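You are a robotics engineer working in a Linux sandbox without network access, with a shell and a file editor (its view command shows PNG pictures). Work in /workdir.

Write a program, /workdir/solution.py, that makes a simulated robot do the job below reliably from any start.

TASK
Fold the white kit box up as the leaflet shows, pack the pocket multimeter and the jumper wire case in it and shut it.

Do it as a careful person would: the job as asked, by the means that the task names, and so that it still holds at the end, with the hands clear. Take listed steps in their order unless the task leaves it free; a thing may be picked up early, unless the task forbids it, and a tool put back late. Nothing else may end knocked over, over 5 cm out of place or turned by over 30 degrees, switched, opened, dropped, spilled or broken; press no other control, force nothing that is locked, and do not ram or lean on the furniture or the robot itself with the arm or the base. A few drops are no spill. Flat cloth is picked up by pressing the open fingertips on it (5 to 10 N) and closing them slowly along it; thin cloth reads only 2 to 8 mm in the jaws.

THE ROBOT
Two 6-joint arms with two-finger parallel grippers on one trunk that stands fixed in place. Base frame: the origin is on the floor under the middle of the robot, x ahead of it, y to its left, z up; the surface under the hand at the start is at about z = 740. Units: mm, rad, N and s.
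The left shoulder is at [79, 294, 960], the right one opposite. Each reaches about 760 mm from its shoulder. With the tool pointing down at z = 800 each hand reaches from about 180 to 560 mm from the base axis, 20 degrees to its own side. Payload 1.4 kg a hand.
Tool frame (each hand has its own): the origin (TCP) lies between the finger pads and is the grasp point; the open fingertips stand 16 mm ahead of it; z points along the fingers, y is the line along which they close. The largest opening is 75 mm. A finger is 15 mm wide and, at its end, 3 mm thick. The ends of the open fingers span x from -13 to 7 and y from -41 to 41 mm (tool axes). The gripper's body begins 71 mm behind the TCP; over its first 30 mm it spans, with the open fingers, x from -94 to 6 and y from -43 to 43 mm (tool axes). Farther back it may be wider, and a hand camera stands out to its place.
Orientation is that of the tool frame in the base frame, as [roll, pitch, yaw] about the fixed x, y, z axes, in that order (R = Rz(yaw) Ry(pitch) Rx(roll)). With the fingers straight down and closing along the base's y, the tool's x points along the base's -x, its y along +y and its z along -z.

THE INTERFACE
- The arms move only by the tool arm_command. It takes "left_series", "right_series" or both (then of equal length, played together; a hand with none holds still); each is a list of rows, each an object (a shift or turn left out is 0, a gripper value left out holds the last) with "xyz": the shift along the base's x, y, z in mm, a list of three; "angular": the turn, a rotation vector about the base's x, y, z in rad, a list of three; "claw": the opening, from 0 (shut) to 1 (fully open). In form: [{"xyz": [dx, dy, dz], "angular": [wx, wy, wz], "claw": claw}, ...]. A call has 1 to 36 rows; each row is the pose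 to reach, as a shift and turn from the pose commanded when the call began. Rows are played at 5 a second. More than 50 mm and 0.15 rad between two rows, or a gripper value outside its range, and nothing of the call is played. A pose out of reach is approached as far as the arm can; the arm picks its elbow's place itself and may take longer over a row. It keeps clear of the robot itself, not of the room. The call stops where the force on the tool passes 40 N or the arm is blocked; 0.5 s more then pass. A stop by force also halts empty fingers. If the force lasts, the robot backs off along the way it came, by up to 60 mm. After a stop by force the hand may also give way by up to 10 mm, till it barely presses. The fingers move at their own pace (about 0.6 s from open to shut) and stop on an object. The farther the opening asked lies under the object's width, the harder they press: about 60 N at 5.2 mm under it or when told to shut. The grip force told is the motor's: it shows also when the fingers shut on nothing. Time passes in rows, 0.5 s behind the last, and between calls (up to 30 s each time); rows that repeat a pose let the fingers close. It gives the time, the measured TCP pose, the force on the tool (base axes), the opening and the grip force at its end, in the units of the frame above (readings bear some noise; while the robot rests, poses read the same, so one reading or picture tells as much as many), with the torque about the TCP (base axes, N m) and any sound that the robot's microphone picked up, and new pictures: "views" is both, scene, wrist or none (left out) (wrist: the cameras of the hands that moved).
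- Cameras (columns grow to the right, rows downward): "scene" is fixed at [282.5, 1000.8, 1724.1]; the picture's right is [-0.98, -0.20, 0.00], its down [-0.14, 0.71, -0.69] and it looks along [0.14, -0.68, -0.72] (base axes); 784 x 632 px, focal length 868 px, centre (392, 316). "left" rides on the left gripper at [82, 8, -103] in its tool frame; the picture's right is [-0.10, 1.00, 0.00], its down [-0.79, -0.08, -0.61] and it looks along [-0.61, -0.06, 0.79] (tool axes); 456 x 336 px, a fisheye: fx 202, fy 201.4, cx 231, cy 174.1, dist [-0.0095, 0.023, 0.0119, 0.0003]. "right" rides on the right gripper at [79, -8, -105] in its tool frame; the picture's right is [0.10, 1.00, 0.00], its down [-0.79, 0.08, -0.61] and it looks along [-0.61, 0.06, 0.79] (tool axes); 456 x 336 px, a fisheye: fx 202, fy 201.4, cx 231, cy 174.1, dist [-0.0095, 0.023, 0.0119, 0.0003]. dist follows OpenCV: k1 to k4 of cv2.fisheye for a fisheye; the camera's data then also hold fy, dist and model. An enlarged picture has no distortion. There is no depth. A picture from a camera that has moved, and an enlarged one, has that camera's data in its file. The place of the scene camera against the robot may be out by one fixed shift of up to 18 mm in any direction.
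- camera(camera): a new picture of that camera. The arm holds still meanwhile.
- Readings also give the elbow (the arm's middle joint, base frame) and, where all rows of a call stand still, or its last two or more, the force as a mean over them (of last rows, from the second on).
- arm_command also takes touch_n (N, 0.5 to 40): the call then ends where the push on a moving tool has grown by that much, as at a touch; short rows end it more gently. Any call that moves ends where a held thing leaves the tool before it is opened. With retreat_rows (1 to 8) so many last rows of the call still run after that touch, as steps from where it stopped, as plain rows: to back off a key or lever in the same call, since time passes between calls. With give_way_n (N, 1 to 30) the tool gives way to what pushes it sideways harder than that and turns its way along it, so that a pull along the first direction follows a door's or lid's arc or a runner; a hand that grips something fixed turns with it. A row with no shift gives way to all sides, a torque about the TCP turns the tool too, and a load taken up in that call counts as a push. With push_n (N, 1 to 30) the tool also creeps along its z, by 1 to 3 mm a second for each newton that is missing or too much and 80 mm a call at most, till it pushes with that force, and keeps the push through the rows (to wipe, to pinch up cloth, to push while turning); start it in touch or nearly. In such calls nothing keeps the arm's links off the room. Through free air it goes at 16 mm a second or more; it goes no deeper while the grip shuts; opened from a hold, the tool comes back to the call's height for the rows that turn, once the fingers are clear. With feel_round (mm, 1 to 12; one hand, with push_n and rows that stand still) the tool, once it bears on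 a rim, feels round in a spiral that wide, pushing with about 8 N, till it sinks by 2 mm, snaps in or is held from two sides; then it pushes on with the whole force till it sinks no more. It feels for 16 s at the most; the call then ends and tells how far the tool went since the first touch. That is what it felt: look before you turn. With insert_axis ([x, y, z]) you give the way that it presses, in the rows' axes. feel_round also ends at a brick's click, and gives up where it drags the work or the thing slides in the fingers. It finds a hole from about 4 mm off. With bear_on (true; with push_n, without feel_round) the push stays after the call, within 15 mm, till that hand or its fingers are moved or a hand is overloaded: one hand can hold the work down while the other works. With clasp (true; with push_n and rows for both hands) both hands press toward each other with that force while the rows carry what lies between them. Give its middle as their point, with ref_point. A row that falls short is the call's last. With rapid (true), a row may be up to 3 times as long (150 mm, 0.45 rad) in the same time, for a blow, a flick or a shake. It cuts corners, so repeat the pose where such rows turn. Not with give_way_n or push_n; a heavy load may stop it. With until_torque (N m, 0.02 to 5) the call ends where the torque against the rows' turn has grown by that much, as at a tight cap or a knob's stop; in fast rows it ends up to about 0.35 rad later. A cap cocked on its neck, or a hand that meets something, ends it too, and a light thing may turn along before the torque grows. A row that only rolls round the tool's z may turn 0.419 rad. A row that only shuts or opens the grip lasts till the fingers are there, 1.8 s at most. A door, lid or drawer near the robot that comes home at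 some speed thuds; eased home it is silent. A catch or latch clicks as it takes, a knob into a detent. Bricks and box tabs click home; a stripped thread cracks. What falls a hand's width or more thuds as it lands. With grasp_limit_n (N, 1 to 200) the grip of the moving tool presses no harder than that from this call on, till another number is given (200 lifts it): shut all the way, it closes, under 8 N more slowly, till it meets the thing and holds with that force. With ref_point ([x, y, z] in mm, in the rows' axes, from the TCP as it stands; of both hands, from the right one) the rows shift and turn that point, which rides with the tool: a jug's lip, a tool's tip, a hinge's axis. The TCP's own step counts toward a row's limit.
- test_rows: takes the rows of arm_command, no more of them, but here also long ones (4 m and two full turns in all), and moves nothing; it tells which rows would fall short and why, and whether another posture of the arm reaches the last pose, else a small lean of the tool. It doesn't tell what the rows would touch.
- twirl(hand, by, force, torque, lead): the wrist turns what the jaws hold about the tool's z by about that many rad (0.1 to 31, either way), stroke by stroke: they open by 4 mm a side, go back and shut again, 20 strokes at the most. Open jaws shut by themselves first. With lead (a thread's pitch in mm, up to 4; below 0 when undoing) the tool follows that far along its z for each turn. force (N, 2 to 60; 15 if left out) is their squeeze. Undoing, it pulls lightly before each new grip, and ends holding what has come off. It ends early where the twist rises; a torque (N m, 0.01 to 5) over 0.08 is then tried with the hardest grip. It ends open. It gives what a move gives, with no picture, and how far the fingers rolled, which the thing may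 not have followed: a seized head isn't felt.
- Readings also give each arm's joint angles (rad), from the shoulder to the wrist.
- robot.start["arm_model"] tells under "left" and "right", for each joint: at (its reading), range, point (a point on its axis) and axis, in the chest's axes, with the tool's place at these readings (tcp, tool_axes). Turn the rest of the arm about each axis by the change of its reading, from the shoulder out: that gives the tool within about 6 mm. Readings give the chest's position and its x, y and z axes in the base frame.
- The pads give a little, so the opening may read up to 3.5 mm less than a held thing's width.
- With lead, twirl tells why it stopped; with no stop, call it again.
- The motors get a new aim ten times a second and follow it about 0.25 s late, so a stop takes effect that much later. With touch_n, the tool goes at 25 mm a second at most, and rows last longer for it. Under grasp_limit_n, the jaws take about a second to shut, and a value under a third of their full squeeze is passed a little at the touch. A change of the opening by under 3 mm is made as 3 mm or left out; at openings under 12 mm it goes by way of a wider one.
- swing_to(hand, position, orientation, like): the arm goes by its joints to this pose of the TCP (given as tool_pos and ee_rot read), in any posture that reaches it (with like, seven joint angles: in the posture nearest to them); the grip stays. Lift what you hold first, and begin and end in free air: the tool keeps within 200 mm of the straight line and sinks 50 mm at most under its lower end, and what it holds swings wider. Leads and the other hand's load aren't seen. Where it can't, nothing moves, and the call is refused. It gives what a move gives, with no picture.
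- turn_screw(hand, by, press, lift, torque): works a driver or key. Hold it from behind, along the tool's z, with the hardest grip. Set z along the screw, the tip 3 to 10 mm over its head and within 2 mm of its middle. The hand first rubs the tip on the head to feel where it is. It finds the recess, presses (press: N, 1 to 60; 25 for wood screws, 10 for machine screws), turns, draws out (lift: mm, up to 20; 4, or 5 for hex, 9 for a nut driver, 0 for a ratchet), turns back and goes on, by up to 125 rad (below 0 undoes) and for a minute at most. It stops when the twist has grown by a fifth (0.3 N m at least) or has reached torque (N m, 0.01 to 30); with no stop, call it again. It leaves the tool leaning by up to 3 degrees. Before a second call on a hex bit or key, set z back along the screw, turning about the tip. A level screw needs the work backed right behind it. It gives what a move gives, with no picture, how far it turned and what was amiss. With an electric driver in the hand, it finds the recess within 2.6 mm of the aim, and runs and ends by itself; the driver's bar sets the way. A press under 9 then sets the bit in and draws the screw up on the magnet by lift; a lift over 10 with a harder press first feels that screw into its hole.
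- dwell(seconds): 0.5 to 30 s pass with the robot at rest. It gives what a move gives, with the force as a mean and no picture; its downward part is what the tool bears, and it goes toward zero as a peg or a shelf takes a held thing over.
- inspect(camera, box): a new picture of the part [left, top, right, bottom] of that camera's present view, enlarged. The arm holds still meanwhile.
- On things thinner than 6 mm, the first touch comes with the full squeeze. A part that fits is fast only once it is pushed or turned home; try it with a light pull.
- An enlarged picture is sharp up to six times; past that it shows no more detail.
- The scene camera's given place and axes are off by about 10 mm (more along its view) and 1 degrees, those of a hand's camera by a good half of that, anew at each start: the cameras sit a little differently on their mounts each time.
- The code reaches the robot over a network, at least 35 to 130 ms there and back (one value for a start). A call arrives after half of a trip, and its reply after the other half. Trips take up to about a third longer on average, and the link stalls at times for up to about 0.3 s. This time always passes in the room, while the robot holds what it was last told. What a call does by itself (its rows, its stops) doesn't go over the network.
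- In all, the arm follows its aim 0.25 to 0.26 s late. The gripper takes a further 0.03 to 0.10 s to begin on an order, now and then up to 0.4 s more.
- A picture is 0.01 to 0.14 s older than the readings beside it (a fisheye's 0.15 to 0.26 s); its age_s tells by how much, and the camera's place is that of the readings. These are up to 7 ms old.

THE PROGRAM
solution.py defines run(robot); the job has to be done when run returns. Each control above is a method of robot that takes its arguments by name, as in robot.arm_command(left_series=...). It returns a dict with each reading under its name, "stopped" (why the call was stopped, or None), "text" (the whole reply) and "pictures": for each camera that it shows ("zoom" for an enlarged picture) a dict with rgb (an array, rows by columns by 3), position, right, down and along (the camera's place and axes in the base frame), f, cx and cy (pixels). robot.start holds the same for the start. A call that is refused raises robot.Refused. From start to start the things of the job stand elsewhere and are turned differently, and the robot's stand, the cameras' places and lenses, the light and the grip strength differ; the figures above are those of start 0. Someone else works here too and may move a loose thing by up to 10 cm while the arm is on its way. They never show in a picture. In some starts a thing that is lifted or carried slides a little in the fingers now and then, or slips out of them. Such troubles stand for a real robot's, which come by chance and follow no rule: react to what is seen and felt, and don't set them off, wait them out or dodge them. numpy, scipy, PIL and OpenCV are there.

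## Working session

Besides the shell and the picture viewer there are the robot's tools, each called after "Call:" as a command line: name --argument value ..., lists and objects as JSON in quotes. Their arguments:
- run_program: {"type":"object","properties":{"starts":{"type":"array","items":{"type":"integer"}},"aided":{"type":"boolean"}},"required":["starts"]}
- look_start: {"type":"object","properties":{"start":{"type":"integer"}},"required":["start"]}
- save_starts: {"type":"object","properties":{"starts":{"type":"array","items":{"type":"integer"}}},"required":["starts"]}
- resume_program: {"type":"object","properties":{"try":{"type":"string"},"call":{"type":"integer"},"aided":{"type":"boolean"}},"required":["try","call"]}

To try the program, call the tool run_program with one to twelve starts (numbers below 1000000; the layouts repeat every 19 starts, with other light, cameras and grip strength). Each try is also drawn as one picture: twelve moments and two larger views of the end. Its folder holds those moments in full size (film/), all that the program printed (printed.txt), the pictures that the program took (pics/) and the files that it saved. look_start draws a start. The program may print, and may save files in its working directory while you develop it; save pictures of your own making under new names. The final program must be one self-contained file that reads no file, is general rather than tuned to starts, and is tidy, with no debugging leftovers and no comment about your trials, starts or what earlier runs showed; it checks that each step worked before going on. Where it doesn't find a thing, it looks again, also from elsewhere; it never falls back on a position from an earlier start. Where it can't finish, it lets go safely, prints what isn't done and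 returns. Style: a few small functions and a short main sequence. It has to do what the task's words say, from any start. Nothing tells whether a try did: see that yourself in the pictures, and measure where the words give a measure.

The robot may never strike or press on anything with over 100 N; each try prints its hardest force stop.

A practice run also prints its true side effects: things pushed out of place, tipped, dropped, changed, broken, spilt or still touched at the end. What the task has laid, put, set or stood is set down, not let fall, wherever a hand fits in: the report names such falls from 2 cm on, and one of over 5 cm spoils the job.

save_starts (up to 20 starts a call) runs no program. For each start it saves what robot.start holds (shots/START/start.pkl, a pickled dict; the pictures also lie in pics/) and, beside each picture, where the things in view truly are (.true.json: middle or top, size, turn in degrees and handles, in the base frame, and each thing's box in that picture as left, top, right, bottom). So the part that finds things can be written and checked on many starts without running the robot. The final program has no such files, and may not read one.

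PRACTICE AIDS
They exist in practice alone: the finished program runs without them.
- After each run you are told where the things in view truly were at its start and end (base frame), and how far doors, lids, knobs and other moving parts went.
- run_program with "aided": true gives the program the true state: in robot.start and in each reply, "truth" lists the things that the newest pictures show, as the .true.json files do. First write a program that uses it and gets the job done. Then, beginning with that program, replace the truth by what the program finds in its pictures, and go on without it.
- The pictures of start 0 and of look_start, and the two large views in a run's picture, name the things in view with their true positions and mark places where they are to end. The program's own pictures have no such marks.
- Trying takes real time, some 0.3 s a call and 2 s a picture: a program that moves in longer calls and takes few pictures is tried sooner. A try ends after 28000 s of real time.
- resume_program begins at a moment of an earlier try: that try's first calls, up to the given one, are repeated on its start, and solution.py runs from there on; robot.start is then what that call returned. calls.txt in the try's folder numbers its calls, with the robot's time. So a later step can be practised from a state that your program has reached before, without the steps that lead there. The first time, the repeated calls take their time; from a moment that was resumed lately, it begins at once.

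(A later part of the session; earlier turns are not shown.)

```bash
cd /workdir; cat src/e_packing.py
```

```text
# ---------------------------------------------------------------- packing and shutting

SLOTS = {'pocket multimeter': (42, 4, CARD), 'jumper wire case': (-42, 4, CARD)}
ITEM_SOLE = np.array([(x, y, 0) for x in (-28, 0, 28) for y in np.linspace(-58, 58, 7)])


def gap(blocks, points):
    return min([block.gaps(np.pad(points, ((0, 0), (0, 1)))).min() for block in blocks], default=np.inf)


def taking(frame, flip, tilt, along, cant=0):
    """The step in which the open jaws stand astride a thing's width, tilted along its length and canted across it."""
    axes = (frame @ turn(X, tilt) @ turn(Y, cant) @ turn(Z, 90 * flip) @ turn(Y, 180))[:3, :3]
    return Step(pose(axes, apply(frame, (0, along, 4 + abs(tilt) / 8 + abs(cant) / 2)) - axes @ TIP), WIDEST)


def low_way(rig, name, take, put):
    """Steps that carry an item no higher than it must go to clear what lies on its way."""
    blocks = rig.box.blocks() + [block for block in rig.things.values() if block.name != name]
    sole = apply(inverse(take.pose) @ rig.things[name].frame, ITEM_SOLE * (1.3, 1.1, 1))
    way = [chain('right', q)[0] for q in np.linspace(joints_for('right', take.pose), joints_for('right', put.pose), 16)]
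    way = [shift(0, 0, take.pose[2, 3] - T[2, 3]) @ T for T in way]
    rises = [next((rise for rise in (18, 40) if gap(blocks, apply(T, sole) + rise * Z) > 11), 70) for T in way]
    return [Step(T, 0).lifted(max(rises[max(k - 1, 0):k + 2])) for k, T in enumerate(way)]


def bear(rig, name, steps, pace):
    """Lead the held item through the steps, but stop as soon as it is lost."""
    arm = rig.arms['right']
    for _ in range(3):
        steps = rig.play('right', steps, pace=pace)
        if arm.width < ITEM_SIZES[name][0] - 8:
            rig.things[name] = item_at(name, on_table(*arm.pose[:2, 3], heading(rig.things[name].frame)))
            raise Failed(f'the {name} slipped out')
        if not steps:
            return
    raise Failed(f'the {name} is held up')


def slid(rig, item, face):
    """How a held item has moved in the jaws since they showed this face. Both are given in the tool's frame."""
    picture = Picture(rig, 'right')
    picture.frame = rig.arms['right'].mount
    frames = [item.frame @ shift(0, 0, rise) @ turn(X, pitch) for rise in range(-16, 9, 2) for pitch in range(-30, 31, 3)]
    found = recognise(item, face, picture, frames, 30) or item
    debug(' slid', (inverse(item.frame) @ found.frame)[:3, 3], np.degrees(rotvec((inverse(item.frame) @ found.frame)[:3, :3])))
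    return found.frame @ inverse(item.frame)


def pick_up(rig, name, take):
    """Grip an item. Returns it in the tool's frame, with the face that it shows to the camera there."""
    arm, item = rig.arms['right'], rig.things[name]
    rig.move('right', [take.back(70), take.back(30)], pace=20, squeeze=FIRM)
    rig.settle('right', 1.5)
    rig.move('right', [take], pace=8)
    if abs(rig.grip('right', 0, 30) - ITEM_SIZES[name][0]) > 5:
        raise Failed(f'the jaws missed the {name}')
    peek(rig, 'taken', 'right')
    arm.trim *= 0
    picture, held = Picture(rig, 'right'), item._replace(frame=inverse(take.pose) @ item.frame)
    picture.frame = arm.mount
    return held, face_of(held, picture)


def set_down(rig, name, put):
    loose = put._replace(width=ITEM_SIZES[name][0] + 10)
    bear(rig, name, [put.lifted(12)], 15)
    rig.settle('right', 1.5)
    bear(rig, name, [put.lifted(-2)._replace(force=-2 * Z)], 4)
    peek(rig, 'down', 'right')
    rig.grip('right', loose.width)
    rig.move('right', [loose.back(70)], pace=20)


def transfer(rig, name, goals):
    """Pick an item up and set it down at one of the goals, which are pairs of cost and frame."""
    def taking_room(way):
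        take = taking(rig.things[name].frame, *way)
        return rig.alone('right', [take, take.back(70)], but=[name])

    def putting_room(put):
        return rig.alone('right', [put.lifted(70), put._replace(width=ITEM_SIZES[name][0] + 10)], but=[name])

    ways = [(abs(tilt) / 4 + along / 4 + abs(cant), (flip, tilt, along * -np.sign(tilt), cant))
            for flip in (1, -1) for tilt in (0, 15, -15, 30, -30, 45, -45, 55, -55) for along in (0, 25, 38)[:3 if tilt else 1]
            for cant in (0, 6, -6, 12, -12)]
    rooms = {way: taking_room(way) for _, way in ways}
    options = [(cost + extra, (goal, way)) for cost, way in ways if rooms[way] > -2 for extra, goal in goals]
    goal, way = best_of('carry the ' + name, options, lambda c: min(rooms[c[1]], putting_room(taking(c[0], *c[1][:3]))))
    rig.worker = 'right'
    rig.park('left')
    rig.travel('right', taking(rig.things[name].frame, *way).back(70))
    rig.astray.add(name)
    picture = Picture(rig, 'right')
    if not spot(rig, name, picture):
        raise Failed(f'the {name} is not where it was')
    rig.faces[name] = face_of(rig.things[name], picture)
    if taking_room(way) < -2:
        rig.astray.discard(name)
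        raise Failed(f'the {name} has to be taken another way')
    take, put = taking(rig.things[name].frame, *way), taking(goal, *way[:3])._replace(width=0)
    held, face = pick_up(rig, name, take)
    bear(rig, name, low_way(rig, name, take, put), 25)
    peek(rig, 'carried', 'right')
    level = put._replace(pose=put.pose @ inverse(slid(rig, held, face)))
    set_down(rig, name, level if putting_room(level) > 0 else put.moved(level.pose[:3, 3] - put.pose[:3, 3]))
    rig.things[name] = item_at(name, goal)
    seek(rig, name)


def set_aside(rig, name, boxes):
    """Put an item where the right hand reaches it well, clear of the box in each of these places."""
    blocks = sum((box.blocks() for box in boxes), [block for block in rig.things.values() if block.name != name])
    spots = sorted(itertools.product(range(280, 541, 20), range(-400, -179, 20), range(0, 180, 45)),
                   key=lambda spot: np.hypot(spot[0] - 380, spot[1] + 260))
    free = (spot for spot in spots for sole in [apply(on_table(*spot), ITEM_SOLE)]
            if on_top(rig.table, sole).min() > 12 and gap(blocks, sole + 2 * Z) > 32)
    transfer(rig, name, [(k / 4, on_table(x, y, yaw + turned))
                         for k, (x, y, yaw) in enumerate(itertools.islice(free, 12)) for turned in (0, 180)])


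def pack(rig, name):
    try:
        transfer(rig, name, [(0, rig.box.frame @ shift(*SLOTS[name]) @ turn(Z, yaw)) for yaw in (0, 180)])
    except NoRoom:
        set_aside(rig, name, [rig.box])


def pushing(box, axes, wall, lid, radius):
    """The step in which a finger's back bears on the lid from behind."""
    frame = box.folded({'back wall': wall, 'lid': lid}).frames['lid']
    if wall + lid >= 90:
        return touching(axes, apply(frame, (0, 128.7 + radius, 0)), frame[:3, 2])
    corner = apply(frame, (0, 283, 0))
    return touching(axes, corner - (153 - radius) * Z + 3 * box.frame[:3, 1], -box.frame[:3, 1])


def horn_at(box, tilt, roll, x, depth=8):
    """The step in which the shut fingers lie over the front wall's inner edge, as a ramp for the flap."""
    axes = pointing(heading(box.frame) - 90, tilt, roll)
    under = np.array([-1.5, -np.sign(axes[2, 1]) * (3.2 + depth * 0.22), 16 - depth])
    return Step(pose(axes, apply(box.frame, (x, -73.9, 51.5)) - axes @ under), 0)


def shut_lid(rig, name):
    """The left hand swings the lid over and presses it down, while the right one guides its flap in."""
    def horning(choice):
        horn, outward = horn_at(rig.box, *choice), -6 * rig.box.frame[:3, 1]
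        return [horn.moved(30 * Z - outward), horn.moved(-outward)], [horn._replace(force=-2 * Z), horn.back(40)]

    def closing(choice):
        box, (roll, lean) = rig.box, choice
        wall, lid = box.angles['back wall'], box.angles[name]

        def at(wall, lid):
            share = np.clip((wall + lid - 100) / 50, 0, 1)
            return pushing(box, pointing(heading(box.frame) + 90, lean * share, roll), wall, lid, 125 - 20 * share)

        first = at(wall, lid).moved(22 * box.frame[:3, 1])
        up = [at(angle, lid) for angle in np.linspace(wall, 90, 5)]
        return [first.lifted(50), first], up + [at(90, angle) for angle in np.linspace(lid, 68, 8)], [at(90, 78), at(90, 90)]

    def room(choice):
        horn, (coming, over, down) = horning(choice[0])[1], closing(choice[1])
        return min(rig.clearance('left', (coming + over)[::2] + down, moving=['back wall'], mate=rig.arms['right'].bulk(horn)),
                   rig.alone('right', horn))

    options = [(tilt - 30 + abs(x) / 8 + (lean - 25) / 3, ((tilt, flip, x), (roll, lean))) for tilt, flip, x, roll, lean
               in itertools.product((30, 35), (90, -90), (0, -25, 25), (90, -90), (25, 35))]
    choice = best_of('shut the lid', options, room)
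    coming, (horn, withdrawn) = approach(rig, 'right', horning, choice[0])
    rig.move('right', coming, pace=8, squeeze=FIRM)
    rig.settle('right')
    rig.move('right', [horn], pace=3)
    peek(rig, 'horn', 'right')
    coming, over, (almost, shut) = approach(rig, 'left', closing, choice[1])
    ahead = -rig.box.frame[:3, 1]
    rig.belief.expect({'back wall': 50, name: 30}, 12)
    rig.move('left', coming, pace=15, squeeze=FIRM)
    rig.move('left', over, pace=12)
    peek(rig, 'over', 'left')
    for force in (2, 5, 8, 12):
        rig.move('left', [almost._replace(force=force * (ahead / 4 - Z))], pace=8, rest=2)
    peek(rig, 'pressed', 'left')
    rig.move('left', [shut._replace(force=8 * (ahead / 3 - Z))], pace=8)
    rig.move('right', [withdrawn], pace=5)
    peek(rig, 'out', 'left')
    rig.park('right')
    rig.move('left', [shut._replace(force=12 * (ahead / 3 - Z))], pace=8)
    rig.wait(6)
    rig.move('left', [shut], pace=10)
    rig.move('left', [shut.lifted(12)], pace=4)
    rig.move('left', [shut.lifted(90)], pace=10)
    rig.belief.expect({'back wall': 88, name: 93}, 3)
```

```bash
cd /workdir; cat src/f_job.py; cat dev/aid.py
```

```text
# ---------------------------------------------------------------- the job

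BEST_PLACE = np.array([382, 55, -2])  # where both arms reach all round the box
NEAREST = 212  # nearer to the robot, its stand is in the hands' way
TRIES = 6


def station(rig, name):
    """The best place for the box to work on a panel, and how much better it is than the present one.

    The base has to lie on the table, and so has the panel, and nothing may come near the leaflet."""
    box, name = Box(pose(), rig.box.angles), 'wall top' if name == 'front wall' else name
    rim, borne = edge_points(box, slice(None, None, 8)), [(x, y, 0) for x in (-85, 85) for y in (-70, 70)]
    if name in EDGES:
        borne.append(apply(box.crease(name), (EDGES[name].depth + 18, 0, EDGES[name].alongs[1])))

    def cost(place):
        frame = on_table(*place)
        points = apply(frame, borne)
        lacks = (-on_top(rig.table, points).min(), NEAREST - points[:, 0].min(),
                 22 - gap([rig.things['leaflet']], apply(frame, rim)))
        return np.linalg.norm((place - BEST_PLACE) * (1, 0.7, 3)) + 4 * np.maximum(lacks, 0).sum()

    best = min(BEST_PLACE + np.mgrid[-40:61:5, -30:31:15, -14:11:2].reshape(3, -1).T, key=cost)
    return on_table(*best), cost(rig.belief.mean[PLACE_PART]) - cost(best)


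def route(rig, goal):
    """The box at places along a way to the goal that keeps clear of the leaflet."""
    start, shares = rig.box.frame, np.linspace(0, 1, 9)
    routes = [(bow / 5 + abs(power - 1), [
        Box(pose(blend(start, goal, s ** power)[:3, :3], blend(start, goal, s)[:3, 3] - bow * np.sin(np.pi * s) * X),
            rig.box.angles) for s in shares]) for bow in (0, 25, 50) for power in (1, 0.5, 2)]
    return max(routes, key=lambda r: min(gap([rig.things['leaflet']], edge_points(box)) - r[0] for box in r[1][1:]))[1]


def carry(rig, walls, way):
    """Take the box by a standing wall and slide it along the way."""
    def steps(choice):
        wall, grasp = choice
        held = [grasp.astride(box.crease(wall), box.angles[wall], 27, 0) for box in [rig.box] + way[1:]]
        opened, loose = (step._replace(width=30) for step in (held[0], held[-1]))
        return [opened.back(50), opened], held[1:], [loose, loose.back(50)]

    def room(choice):
        coming, _, leaving = steps(choice)
        return min(rig.alone(choice[1].hand, part, box=box, moving=[choice[0]])
                   for part, box in ((coming, way[0]), (leaving, way[-1])))

    options = [(cost, (wall, grasp)) for wall in walls for cost, grasp in grasps(HANDS, (-35, 0, 35), (0, 15, 25, 35))]
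    choice = best_of('move the box', options, room)
    hand = choice[1].hand
    rig.park(other(hand))
    coming, held, leaving = approach(rig, hand, steps, choice)
    rig.move(hand, coming, pace=15)
    grip_card(rig, hand)
    rig.move(hand, held, pace=15, rest=1)
    release(rig, hand, leaving)
    rig.belief.reset(PLACE_PART, (*way[-1].frame[:2, 3], heading(way[-1].frame)), (5, 5, 2))
    overview(rig)


def bring_near(rig, panel):
    """Once a wall stands to take it by, slide the box to where it is best worked on. Items in its way go aside."""
    walls = [name for name in ('right side', 'left side') if rig.box.angles[name] > 70]
    goal, gain = station(rig, panel)
    if walls and gain > 16:
        way = route(rig, goal)
        for name in ITEM_SIZES:
            sole = apply(rig.things[name].frame, ITEM_SOLE) + 2 * Z
            if not packed(rig, name) and min(gap(box.blocks(), sole) - margin for box, margin in zip(way[1:], [8] * 7 + [25])) < 0:
                set_aside(rig, name, way)
                debug_done(rig, 'aside ' + name)
        carry(rig, walls, way)
        debug_done(rig, 'carried')


def packed(rig, name):
    """Whether an item lies in its half of the box, clear of where the lid's flap and wings come down."""
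    sole = apply(inverse(rig.box.frame) @ rig.things[name].frame, ITEM_SOLE)
    return (np.abs(sole - SLOTS[name])[:, :2] < (44, 72)).all()


def withdraw(rig):
    """Lower a held item, open the jaws and take both hands off the work."""
    for hand, arm in rig.arms.items():
        if arm.step.width == 0 and arm.width > 40:
            rig.play(hand, [Step(arm.pose, 0).lifted(TABLE + 22 - arm.pose[2, 3])], pace=8, rest=2)
        if arm.pose[2, 3] < TABLE + 90:
            loose = Step(arm.pose, min(max(arm.width + 14, arm.step.width), WIDEST))
            rig.play(hand, [loose], rest=2)
            rig.play(hand, [loose.back(35), loose.back(35).lifted(40)], pace=15)


def achieve(rig, name, done, action):
    """Do a step, and look at what has come of it, until it is done. done is told how often it has been repeated."""
    for attempt in range(TRIES):
        if done(max(attempt - 1, 0)):
            return
        try:
            bring_near(rig, name)
            action(rig, name)
        except (Failed, rig.robot.Refused) as trouble:
            print(f'Trying again, as {trouble}.')
            withdraw(rig)
        picture = overview(rig, ['back wall'] * (name == 'lid') + [name] * (name in PANELS))
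        for item in ITEM_SIZES:
            if item in rig.astray or gone(rig, item, picture):
                seek(rig, item)
        debug_done(rig, action.__name__ + ' ' + name)
    if not done(TRIES - 1):
        raise Failed(f'the {name} is not in its place')


def fold(rig, name, least, action):
    """Fold a crease to some angle at least. One that will not go that far may stay a little short of it."""
    achieve(rig, name, lambda repeats: rig.box.angles[name] > least - 2 * repeats, action)


def fold_up(rig):
    sides = ['right side', 'left side']
    for name in sides if rig.box.frame[0, 3] < 400 else sides[::-1]:
        fold(rig, name, 83, bend)
    for name in ('right front ear', 'left front ear'):
        fold(rig, name, 83, fold_ear)
    fold(rig, 'front wall', 35, raise_front)
    achieve(rig, 'front wall', lambda _: rig.box.angles['front wall'] > 84, lock_front)  # unlocked, it springs back
    rig.belief.expect(LOCKED, 3)
    for name in ('left back ear', 'right back ear'):
        fold(rig, name, 83, fold_ear)
    for name in ('right lid wing', 'left lid wing'):
        fold(rig, name, 93, bend)
    fold(rig, 'lid flap', 68, bend_flap)
    fold(rig, 'back wall', 15, raise_lid)


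def pack_up(rig):
    for name in SLOTS:
        achieve(rig, name, lambda _: packed(rig, name), pack)


def shut_up(rig):
    achieve(rig, 'lid', lambda _: rig.box.angles['back wall'] + rig.box.angles['lid'] > 176, shut_lid)


STAGES = (('finding the things', survey), ('folding the box up', fold_up), ('packing it', pack_up), ('shutting it', shut_up))


def run(robot):
    rig = Rig(robot)
    for number, (_, stage) in enumerate(STAGES):
        try:
            stage(rig)
        except (Failed, robot.Refused) as trouble:
            print(f'Stopped, as {trouble}. Not done:', ', '.join(name for name, _ in STAGES[number:]))
            with contextlib.suppress(Failed, robot.Refused):
                withdraw(rig)
            break
    else:
        print('The box is folded up, packed and shut.')
    for hand in HANDS:
        with contextlib.suppress(Failed, robot.Refused):
            rig.park(hand)
# development harness: builds the namespace from src/*.py and compares with the truth where it is given
import glob,pickle,os,json,time,sys
for f in sorted(glob.glob('/workdir/src/*.py')): exec(compile(open(f).read(),f,'exec'))
np.set_printoptions(suppress=True,precision=1,linewidth=200)
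RIG=[None]; QUIET=[' ']; PEEK=[True]; FITS=[]
def fmt(a):
    if isinstance(a,(float,np.floating)): return round(float(a),1)
    if isinstance(a,tuple): return tuple(fmt(x) for x in a)
    if isinstance(a,dict): return {k:fmt(v) for k,v in a.items()}
    return a
def debug(*a):
    line=' '.join(str(fmt(x)) for x in a)
    if line[0] not in QUIET and not BATCH[0]: print(line,flush=True)
    if LOGFILE[0]: open(LOGFILE[0],'a').write(line+'\n')
LOGFILE=[None]; BATCH=[False]
_print=print
def print(*a,**k):
    if LOGFILE[0] and not k: open(LOGFILE[0],'a').write('PRINT '+' '.join(map(str,a))+'\n')
    _print(*a,**k)
def describe(o):
    if isinstance(o,np.ndarray) and o.shape==(4,4): return f'@{o[0,3]:.0f},{o[1,3]:.0f},{heading(o):.0f}'
    if isinstance(o,Step): return f"z{np.round(o.pose[:3,2],2).tolist()} x{np.round(o.pose[:3,0],2).tolist()}".replace(' ','')
    if isinstance(o,tuple): return ' '.join(str(describe(x)) for x in o)
    return fmt(o)
TRUTH={}; HIDE=[]
def true_box(reply):
    new={t['name'].replace('white kit box','').strip() or 'base':t for t in reply.get('truth') or []}
    TRUTH.update(new)
    if 'base' not in TRUTH: return None
    ang={k:t['now'] for k,t in TRUTH.items() if 'now' in t}
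    b=TRUTH['base']; x0=np.r_[b['centre'][:2],b['yaw']]
    flat=Box(pose(),ang)
    loc=[];tgt=[]
    for k,t in new.items():
        if 'pivot' in t:
            a=flat.crease(k); loc.append((a[:3,3],a[:3,2])); tgt.append(t['pivot'])
    def res(x):
        B=on_table(*x); out=[x[:2]-x0[:2],[(x[2]-x0[2])*.7]]
        for (p,a),t in zip(loc,tgt): out.append(np.cross(apply(B,p)-t,B[:3,:3]@a))
        return np.concatenate(out)
    return Box(on_table(*least_squares(res,x0).x),ang)
SHORT=lambda k:''.join(w[0] for w in k.split())+('' if k!='lid flap' else 'p')
LONG={SHORT(k):k for k in PANELS}
def place_of(box): return f"{box.frame[0,3]:.0f},{box.frame[1,3]:.0f},{heading(box.frame):.1f}"
def show(box): return place_of(box)+' '+' '.join(f'{SHORT(k)}={v:.0f}' for k,v in box.angles.items() if abs(v)>1)
def off(rig,box):
    "truth where it differs from the belief"
    if box is None: return ''
    d=inverse(rig.box.frame)@box.frame
    return f"| d{d[0,3]:.0f},{d[1,3]:.0f},{heading(d):.1f} "+(f"z{TRUTH['base']['centre'][2]} " if TRUTH['base']['centre'][2]>742 else '')+' '.join(f'{SHORT(k)}={v:.0f}' for k,v in box.angles.items() if abs(v-rig.box.angles[k])>2.5)
def debug_reply(rig,reply):
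    rig.reply=reply
    for l in reply['text'].split('\n'):
        if not re.match('left|right|chest|time|stop',l): debug('TEXT',l[:150])
RES=[]
def debug_fit(picture,pixels,fitting,surprise,res):
    RES.append((fitting.mean(),np.median(np.abs(res)),surprise))
    FITS.append(f'{fitting.sum()}/{len(fitting)}s{surprise:.0f}')
    if LOGFILE[0] and hasattr(picture,'number'):
        im=cv2.resize(picture.rgb,None,fx=2,fy=2).astype('u1')[...,::-1].copy()
        for p,f in zip(pixels,fitting): cv2.circle(im,tuple(np.int32((2*p+.5)*8)),10,(255,0,0) if f else (0,0,255),-1,cv2.LINE_AA,3)
        cv2.imwrite(f'fit{picture.number:03d}.jpg',im)
def fits():
    s=' '.join(FITS); FITS.clear(); return s
def debug_look(rig,picture): debug(' look',picture.number,fits(),show(rig.box),off(rig,rig.seen))
_init=Picture.__init__
def _picture(self,rig,hand):
    robot=rig.robot
    class Spy:
        def camera(s,**k):
            r=robot.camera(**k); rig.seen=true_box(r); return r
        def dwell(s,**k): return robot.dwell(**k)
    rig.robot=Spy()
    try: _init(self,rig,hand)
    finally: rig.robot=robot
    rig.shots=self.number=getattr(rig,'shots',0)+1
    if LOGFILE[0]: pickle.dump(({**vars(self),'rgb':self.rgb.astype('f2')},dump(rig),rig.seen and (rig.seen.frame,rig.seen.angles)),open(f'shot{self.number:03d}.pkl','wb'))
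Picture.__init__=_picture
def peek(rig,tag,hand):
    box=true_box(rig.robot.camera(camera=hand)) if PEEK[0] and TRUTH and tag[0]!=' ' else None
    a=rig.arms[hand]; B=inverse(rig.box.frame); e=B[:3,:3]@(a.pose[:3,3]-a.step.pose[:3,3]); de=np.degrees(B[:3,:3]@rotvec(a.pose[:3,:3]@a.step.pose[:3,:3].T))
    s=f"{hand[0]} {apply(B@a.pose,(5,a.width/2,16))}{apply(B@a.pose,(5,-a.width/2,16))} e{e}{de} w{a.width} F{np.round(rig.reply[hand+'_contact_force']).astype(int)} t{np.round(np.degrees(a.trim)).astype(int) if a.trim.any() else ''}"
    debug(f" [{rig.reply['time_s']}]",tag,' '.join(s.split()),off(rig,box))
def key(r): return '/workdir/dev/states/'+'_'.join(f'{v:.1f}' for v in [r['time_s'],*r['left_tool_pos'],*r['right_tool_pos'],*r['left_ee_rot'][:0]])+'.pkl'
def nums(f): return np.array(os.path.basename(f)[:-4].split('_'),float)
def dump(rig):
    D={k:v for k,v in vars(rig).items() if k not in('robot','arms','belief','things','seen','reply')}
    return D,{h:{**vars(a),'step':tuple(a.step)} for h,a in rig.arms.items()},(rig.belief.mean,rig.belief.spread),{k:tuple(b) for k,b in rig.things.items()},TRUTH
def restore(rig,S):
    vars(rig).update(S[0]); rig.belief.update(*S[2]); rig.things={k:Block(*b) for k,b in S[3].items()}; TRUTH.update(S[4])
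    for h,a in S[1].items(): vars(rig.arms[h]).update(a); rig.arms[h].step=Step(*a['step'])
def debug_done(rig,what):
    "a checkpoint"
    debug(f"[{rig.reply['time_s']}] #{getattr(rig,'shots',0)}",what,fits(),'>',*[f'{SHORT(k)}={v:.0f}' for k,v in rig.box.angles.items() if abs(v-LAST.get(k,0))>2.5],place_of(rig.box),off(rig,getattr(rig,'seen',None)))
    LAST.update(rig.box.angles)
    if LOGFILE[0]: pickle.dump(dump(rig),open(key(rig.reply),'wb'))
    if LOGFILE[0] and STOP and STOP[0] in what:
        STOP[1]-=1
        if STOP[1]<=0: raise Enough
class Enough(Exception): pass
STOP=[]
_Rig,_run=Rig,run
def job(rig):
    global Rig,STAGES
    Rig=lambda robot: rig; keep=STAGES
    def first(rig):
        if rig.table is None: survey(rig); debug_done(rig,'survey')
    STAGES=(('finding the things',first),)+STAGES[1:]
    try: _run(rig.robot)
    finally: Rig,STAGES=_Rig,keep
def go(robot,stop=None,count=1,f=None,batch=False):
    BATCH[0]=batch
    if stop: STOP[:]=[stop,count]
    try: (f or job)(begin(robot))
    except Enough: pass
    except Failed as e: print('FAILED',e)
LAST={}
def begin(robot):
    rig=Rig(robot); RIG[0]=rig; rig.reply=robot.start; LOGFILE[0]='log.txt'
    if robot.start['time_s']>0:
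        near=[f for f in sorted(glob.glob('/workdir/dev/states/*.pkl'),key=os.path.getmtime) if (np.abs(nums(f)-nums(key(robot.start)))<[1.5]+[.6]*6).all()]
        restore(rig,pickle.load(open(near[-1],'rb'))); LAST.update(rig.box.angles)
    return rig
def debug_travel(rig,hand,way,room):
    if room<4: rig.clearance(hand,way,working=False); debug('travel',hand,room,rig.tightest)
def debug_plan(what,choice,room_of):
    if choice is not None:
        r=room_of(choice); debug('plan' if r<3 else ' plan',what,describe(choice),r,RIG[0].tightest)

def debug_stop(rig,hand,reply,part):
    arm=rig.arms[hand]; row=re.search(r'row (\d+)',reply['stopped'] or reply['text']); k=min(int(row[1]),len(part))-1 if row else 0
    q=joints_for(hand,part[k][0]); m=joints_for(hand,arm.reading)
    debug('STOP',reply['time_s'],(reply['stopped'] or '')[11:75],[l[-32:] for l in reply['text'].split('\n') if 'reach' in l],f'{k+1}/{len(part)}','q',np.round(np.degrees(q)).astype(int),'dq',np.round(np.degrees(q-m)).astype(int),'gap',round(np.linalg.norm(part[k][0][:3,3]-arm.reading[:3,3])),'F',np.round(reply[hand+'_contact_force']).astype(int))
```

```bash
cd /workdir; grep -n -A40 "pack jumper" runs/096_start57/log.txt | cut -c1-260; ls runs/096_start57 runs/096_start57/pics | tail -60
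```

```text
199:[1351.0] #62 pack jumper wire case 171/182s1 170/183s1 > 385,62,-2.6 | d1,2,0.7 wt=77
200- plan shut the lid 30 90 0 -90 25 21.8 jumper wire case
201- look 63 160/164s1 385,62,-2.5 rs=91 ls=91 rfe=89 lfe=88 rbe=87 lbe=88 fw=89 wt=81 iw=99 bw=21 l=2 rlw=102 llw=104 lfp=75 | d1,2,0.6 wt=77
202- [1362.9] horn r [ -8.8 -66.9 40.7][ -8.8 -66.9 40.7] e[-2.2 -1.1 -6.2][-1.1 0.3 -0.2] w0.0 F[1 1 0] t[0 0 0 0 0 0] | d1,2,0.6 wt=77
203- look 64 208/212s2 385,61,-2.7 rs=89 ls=92 rfe=89 lfe=88 rbe=87 lbe=88 fw=91 wt=81 iw=99 bw=22 l=1 rlw=103 llw=104 lfp=76 | d0,3,0.7 wt=77
204- [1378.3] over l [ -6.3 -13.3 102.8][ -6.3 -13.3 102.8] e[ 0.3 1.9 13.4][-0.1 0.2 -0.1] w0.0 F[-2 4 7] t | d0,2,0.9 wt=77 iw=102 bw=90 l=58
205- [1384.1] pressed l [ -7. -10.2 97.3][ -7. -10.2 97.3] e[-0.5 13.3 24.1][0.6 0.5 0.9] w0.0 F[ 0 10 25] t | d0,1,1.0 wt=77 iw=102 bw=83 l=67 lfp=64
206- [1387.9] out l [ -6.3 -37.6 53.5][ -6.3 -37.6 53.5] e[ 0.3 -10.9 1.8][-2.6 0.1 -0.5] w0.0 F[0 0 6] t | d1,-15,1.1 wt=77 iw=102 bw=87 l=89 lfp=-59
207- plan look z[-0.0,-0.0,-1.0]x[0.05,1.0,-0.0] 23.8 joints
208- box [354.  -62.  -11.7] 0.14
209- plan look z[0.02,0.5,-0.87]x[-0.04,-0.87,-0.5] 25.0 strain
210- box [381.   13.    0.3] 0.28
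211-PRINT Stopped, as the box is not to be seen. Not done: shutting it
680_left.json
680_left.png
693_left.json
693_left.png
700_left.json
700_left.png
703_left.json
703_left.png
708_left.json
708_left.png
714_left.json
714_left.png
719_right.json
719_right.png
725_right.json
725_right.png
727_right.json
727_right.png
730_right.json
730_right.png
732_right.json
732_right.png
738_right.json
738_right.png
743_right.json
743_right.png
746_right.json
746_right.png
749_right.json
749_right.png
754_right.json
754_right.png
756_right.json
756_right.png
758_right.json
758_right.png
760_right.json
760_right.png
766_right.json
766_right.png
771_right.json
771_right.png
774_right.json
774_right.png
777_right.json
777_right.png
783_right.json
783_right.png
786_left.json
786_left.png
791_left.json
791_left.png
796_left.json
796_left.png
799_left.json
799_left.png
808_left.json
808_left.png
812_right.json
812_right.png
```

```bash
cd /workdir; cat src/b_motion.py
```

```text
# ---------------------------------------------------------------- moving

class Step(NamedTuple):
    """Where a hand is truly to be, how wide open, and with what force it is to push there."""
    pose: np.ndarray
    width: float
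    force: np.ndarray = np.zeros(3)
    at: np.ndarray = TIP

    def moved(self, offset):
        return self._replace(pose=shift(*offset) @ self.pose)

    def lifted(self, height):
        return Step(shift(0, 0, height) @ self.pose, self.width, at=self.at)

    def back(self, distance):
        return Step(self.pose @ shift(0, 0, -distance), self.width)

    def toward(self, other, share):
        return Step(blend(self.pose, other.pose, share),
                    *(a + (b - a) * share for a, b in zip(self[1:], other[1:])))


def other(hand):
    return HANDS[hand == 'left']


def parked(hand):
    return Step(chain(hand, np.array([-0.6, 0.0, 1.55, 1.3, np.pi / 2, 0]))[0], WIDEST)


def stride(A, B, pace):
    """How many rows it takes from one pose to the next at so many mm a row."""
    angle = np.linalg.norm(rotvec(B[:3, :3] @ A[:3, :3].T))
    return max(np.linalg.norm(B[:3, 3] - A[:3, 3]), 310 * angle) / pace


def apart(bulk, other_bulk):
    """The room between two arms, the lesser of that in their true and in their commanded postures."""
    pairs = zip(*(b[:, :, FINGERTIP_BALLS:].reshape(2, -1, 4) for b in (bulk, other_bulk)))
    return min((cdist(a[:, :3], b[:, :3]) - a[:, 3:] - b[:, 3]).min() for a, b in pairs) - 8


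class Arm:
    def __init__(self, hand, reply):
        self.hand = hand
        self.errors = ARM_ERRORS
        self.mount = None  # the camera's frame in the tool's
        self.trim = np.zeros(6)  # what is added to the command against the joints' friction
        self.read(reply)
        self.command = self.reading
        self.step = Step(self.pose, WIDEST)

    def read(self, reply):
        turned = Rotation.from_euler('xyz', reply[self.hand + '_ee_rot']).as_matrix()
        self.reading = pose(turned, reply[self.hand + '_tool_pos'])
        self.width, self.joints = reply[self.hand + '_gripper_width'], reply[self.hand + '_joint angles']

    @property
    def pose(self):
        return true_pose(self.hand, self.reading, self.errors)

    def give(self, step):
        """How far the soft joints give under the step's force, and how far the tool then lags and turns."""
        T, axes, points = chain(self.hand, joints_for(self.hand, step.pose))
        give = np.cross(axes, apply(T, step.at) - points) @ step.force / JOINT_STIFFNESS
        return give, np.linalg.norm(give @ np.cross(axes, T[:3, 3] - points)), np.linalg.norm(give @ axes)

    def strain(self, step):
        """The joints' give, cut back to what is allowed, and what share of that the step asks for."""
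        if not step.force.any():
            return np.zeros(6), 0
        give, lag, angle = self.give(step)
        share = max(lag / 145, angle / 0.42, np.abs(give).max() / 0.26)
        return give / max(share, 1), share

    def softness(self, step):
        """An arm that lags far under little force is stopped as blocked. What share of that lag the step asks for."""
        return max((self.give(step)[1] - 3.7 * np.linalg.norm(step.force)) / 42, self.strain(step)[1], 1)

    def aim(self, step):
        """The joint angles to command so that the arm truly rests at the step's pose under the step's force."""
        q = joints_for(self.hand, inverse(footing(self.hand, self.errors)) @ step.pose)
        return q - self.errors[:6] + self.strain(step)[0]

    def command_for(self, step):
        return chain(self.hand, np.clip(self.aim(step) + self.trim, *(JOINT_RANGE + (0.01, -0.01)).T))[0]

    def postures(self, steps):
        """The joint angles at the steps: as they truly will be, and as they are commanded."""
        return np.array([[joints_for(self.hand, step.pose) for step in steps], [self.aim(step) for step in steps]])

    def bulk(self, steps, postures=None, width=None):
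        return np.array([[arm_balls(self.hand, q, width or step.width) for q, step in zip(angles, steps)]
                         for angles in (self.postures(steps) if postures is None else postures)])


class Rig:
    """The robot's two arms and what they must keep clear of."""

    def __init__(self, robot):
        self.robot = robot
        self.arms = {hand: Arm(hand, robot.start) for hand in HANDS}
        self.belief = Belief()
        self.things = {}  # blocks, by name
        self.faces = {}  # the patterns on the items' tops
        self.astray = set()  # the items that have to be looked for
        self.table = None  # the corners of its top
        self.worker = 'left'  # the hand that last came to the box
        self.leads = dict.fromkeys(PANELS, 0.0)  # how much harder a finger is to push inward on each panel
        self.clicks = 0

    @property
    def box(self):
        return self.belief.box

    def note(self, reply):
        for arm in self.arms.values():
            arm.read(reply)
        self.clicks += ''.join(re.findall('heard.*', reply['text'])).count('click')
        debug_reply(self, reply)
        return reply

    def wait(self, seconds):
        self.note(self.robot.dwell(seconds=seconds))

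    def play(self, hand, steps, pace=10, rest=0, squeeze=None):
        """Lead a hand through the steps at so many mm a row. Returns what a stop has left of them."""
        arm, rows = self.arms[hand], []
        last, command = arm.step, arm.command
        for step in steps:
            count = int(max(stride(last.pose, step.pose, pace), stride(command, arm.command_for(step), pace))) + 1
            for i in range(count):
                between = last.toward(step, (i + 1) / count)
                aim = arm.command_for(between)
                parts = int(stride(command, aim, 45)) + 1
                rows += [(blend(command, aim, (k + 1) / parts), between) for k in range(parts)]
                command = aim
            last = step
        rows += rows[-1:] * rest
        options = {'grasp_limit_n': squeeze} if squeeze else {}
        for first in range(0, len(rows), 36):
            part = rows[first:first + 36]
            series = [{'xyz': (T[:3, 3] - arm.command[:3, 3]).tolist(),
                       'angular': rotvec(T[:3, :3] @ arm.command[:3, :3].T).tolist(),
                       'claw': float(np.clip(step.width / WIDEST, 0, 1))} for T, step in part]
            reply = self.note(self.robot.arm_command(**{hand + '_series': series}, **options))
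            arm.command, arm.step = part[-1]
            if reply['stopped'] or 'out of reach' in reply['text']:
                debug_stop(self, hand, reply, part)
                row = re.search(r'row (\d+)', reply['stopped'] or '')
                left = [step for _, step in rows[first + (min(int(row[1]), len(part)) - 1 if row else 0):]]
                arm.trim = np.zeros(6)
                self.anchor(hand, left[0].width if reply['stopped'] else arm.step.width)
                if reply['stopped']:
                    self.resume(other(hand))
                elif np.linalg.norm(left[-1].force) < 1.5 and stride(arm.pose, left[-1].pose, 20) < 1:
                    break
                return left
        return []

    def anchor(self, hand, width):
        """After a stop the commanded pose is not known. Command the pose that is read."""
        arm = self.arms[hand]
        arm.command, arm.step = arm.reading, Step(arm.pose, width)
        with contextlib.suppress(self.robot.Refused):
            self.note(self.robot.swing_to(
                hand=hand, position=arm.reading[:3, 3].tolist(), like=list(arm.joints),
                orientation=Rotation.from_matrix(arm.reading[:3, :3]).as_euler('xyz').tolist()))

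    def resume(self, hand):
        """A stop slackens both arms. Bring the one that stood still back to its step and its force."""
        step = self.arms[hand].step
        self.anchor(hand, step.width)
        self.move(hand, [step], pace=20)

    def move(self, hand, steps, **options):
        """As play, but it takes the way up again after a stop, with less force."""
        for _ in range(4):
            steps = [step._replace(force=0.85 * step.force) for step in self.play(hand, steps, **options)]
            if not steps:
                return
        raise Failed(f'the {hand} hand is held up')

    def settle(self, hand, within=1.0):
        """Lead the command on till the hand has truly come to its step."""
        arm = self.arms[hand]
        for _ in range(3):
            if stride(arm.pose, arm.step.pose, within) < 1:
                break
            arm.trim = np.clip(arm.trim + joints_for(hand, arm.step.pose) - joints_for(hand, arm.pose), -0.15, 0.15)
            self.move(hand, [arm.step], pace=20, rest=1)

    def grip(self, hand, width, squeeze=FIRM):
        self.move(hand, [self.arms[hand].step._replace(width=width)], rest=2, squeeze=squeeze)
        return self.arms[hand].width

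    def clearance(self, hand, steps, box=None, moving=(), working=True, mate=None, but=(), also=()):
        """The least room, in mm, that the arm has at these steps from its joints' ends and from all around."""
        arm, rest = self.arms[hand], self.arms[other(hand)]
        postures = arm.postures(steps)
        angles = postures.reshape(-1, 6)
        room = {'joints': 150 * np.minimum(angles - JOINT_RANGE[:, 0], JOINT_RANGE[:, 1] - angles).min()}
        room['strain'] = np.interp(max(arm.strain(step)[1] for step in steps), (0.9, 1.1, 1.45, 2), (25, 6, 0, -30))
        if min(room.values()) > -10:
            both = arm.bulk(steps, postures)
            room['arm'] = apart(both, rest.bulk([rest.step]) if mate is None else mate)
            wide = arm.bulk(steps, np.linspace(*postures, 3), WIDEST).reshape(-1, 4)
            room['stand'] = min(block.gaps(wide).min() - 24 for block in STAND)
            bulk = both[0, :, FINGERTIP_BALLS if working else 0:].reshape(-1, 4)
            for block in [TABLE_TOP, *(box or self.box).blocks(moving), *also]:
                room[block.name] = min(2 * block.gaps(bulk).min(), room.get(block.name, np.inf))
            for name, block in self.things.items():
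                if name not in but:
                    room[name] = block.gaps(both[0].reshape(-1, 4)).min() - 8
        self.tightest = min(room, key=room.get)
        return room[self.tightest]

    def alone(self, hand, steps, **options):
        """The clearance with the other arm parked."""
        return self.clearance(hand, steps, mate=self.arms[other(hand)].bulk([parked(other(hand))]), **options)

    def let_go(self, hand):
        """If a hand is pressing on something, lift it off."""
        step = self.arms[hand].step
        if step.force.any():
            self.give_way(other(hand), [step.lifted(60)])
            self.move(hand, [step.lifted(0), step.lifted(60)], pace=20)

    def give_way(self, hand, steps):
        """Park a hand if it is idle and in the way of the other one's steps. Returns whether it was."""
        in_way = self.idle(hand) and apart(self.arms[other(hand)].bulk(steps), self.arms[hand].bulk([self.arms[hand].step])) < 12
        if in_way:
            self.move(hand, self.way_to(hand, parked(hand))[0], pace=42)
        return in_way

    def way_to(self, hand, goal):
        """The lowest way through free air that has room enough, or else the one with the most, and that room."""
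        start = self.arms[hand].step
        ends = min(self.clearance(hand, [start, goal], working=False), 16)
        home, best = joints_for(hand, parked(hand).pose), (None, -np.inf)
        for lift, homeward in sorted(itertools.product((0, 50, 100, 150), (0, 0.3, 0.6, 1)), key=lambda w: w[0] + 200 * w[1]):
            a, b = (joints_for(hand, step.moved(lift * Z).pose) for step in (start, goal))
            middle = (a + b) / 2 * (1 - homeward) + home * homeward
            arc = [*np.linspace(a, middle, 6, endpoint=False), *np.linspace(middle, b, 7)]
            way = [Step(chain(hand, q)[0], goal.width) for q in arc]
            way = [start.moved(lift / 2 * Z)] + way + [goal.moved(lift / 2 * Z), goal]
            best = max(best, (way, self.clearance(hand, way, working=False)), key=lambda pair: pair[1])
            if best[1] > ends - 2:
                break
        return thinned([start] + best[0], 40), best[1]

    def travel(self, hand, goal):
        """Bring a hand to a step through free air."""
        self.let_go(hand)
        arm = self.arms[hand]
        arm.trim, arm.errors = np.zeros(6), self.belief.errors(hand)
        way, room = self.way_to(hand, goal)
        if self.give_way(other(hand), way):
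            way, room = self.way_to(hand, goal)
        debug_travel(self, hand, way, room)
        self.move(hand, way, pace=42)

    def idle(self, hand):
        return not self.arms[hand].step.force.any()

    def park(self, hand):
        if stride(self.arms[hand].step.pose, parked(hand).pose, 10) > 1:
            self.travel(hand, parked(hand))


def thinned(steps, pace):
    """The steps after the first, without those that lie less than a row apart."""
    kept = steps[:1]
    for step, following in zip(steps[1:], steps[2:]):
        if stride(kept[-1].pose, following.pose, pace) > 1:
            kept.append(step)
    return kept[1:] + steps[-1:]


def best_of(what, options, room_of):
    """The option that leaves the most room, less what it costs. Options are pairs of cost and choice."""
    best = (-np.inf, -np.inf, None)
    for cost, option in sorted(options, key=lambda pair: pair[0]):
        if 20 - cost <= best[0]:
            break
        room = room_of(option)
        merit = np.interp(room, (-100, -2, 0, 6, 20), (-2000, -1000, -30, 6, 20)) - cost
        if merit > best[0]:
            best = merit, room, option
    debug_plan(what, best[2], room_of)
    if best[1] < -2:
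        raise NoRoom(f'no room to {what}')
    return best[2]
```

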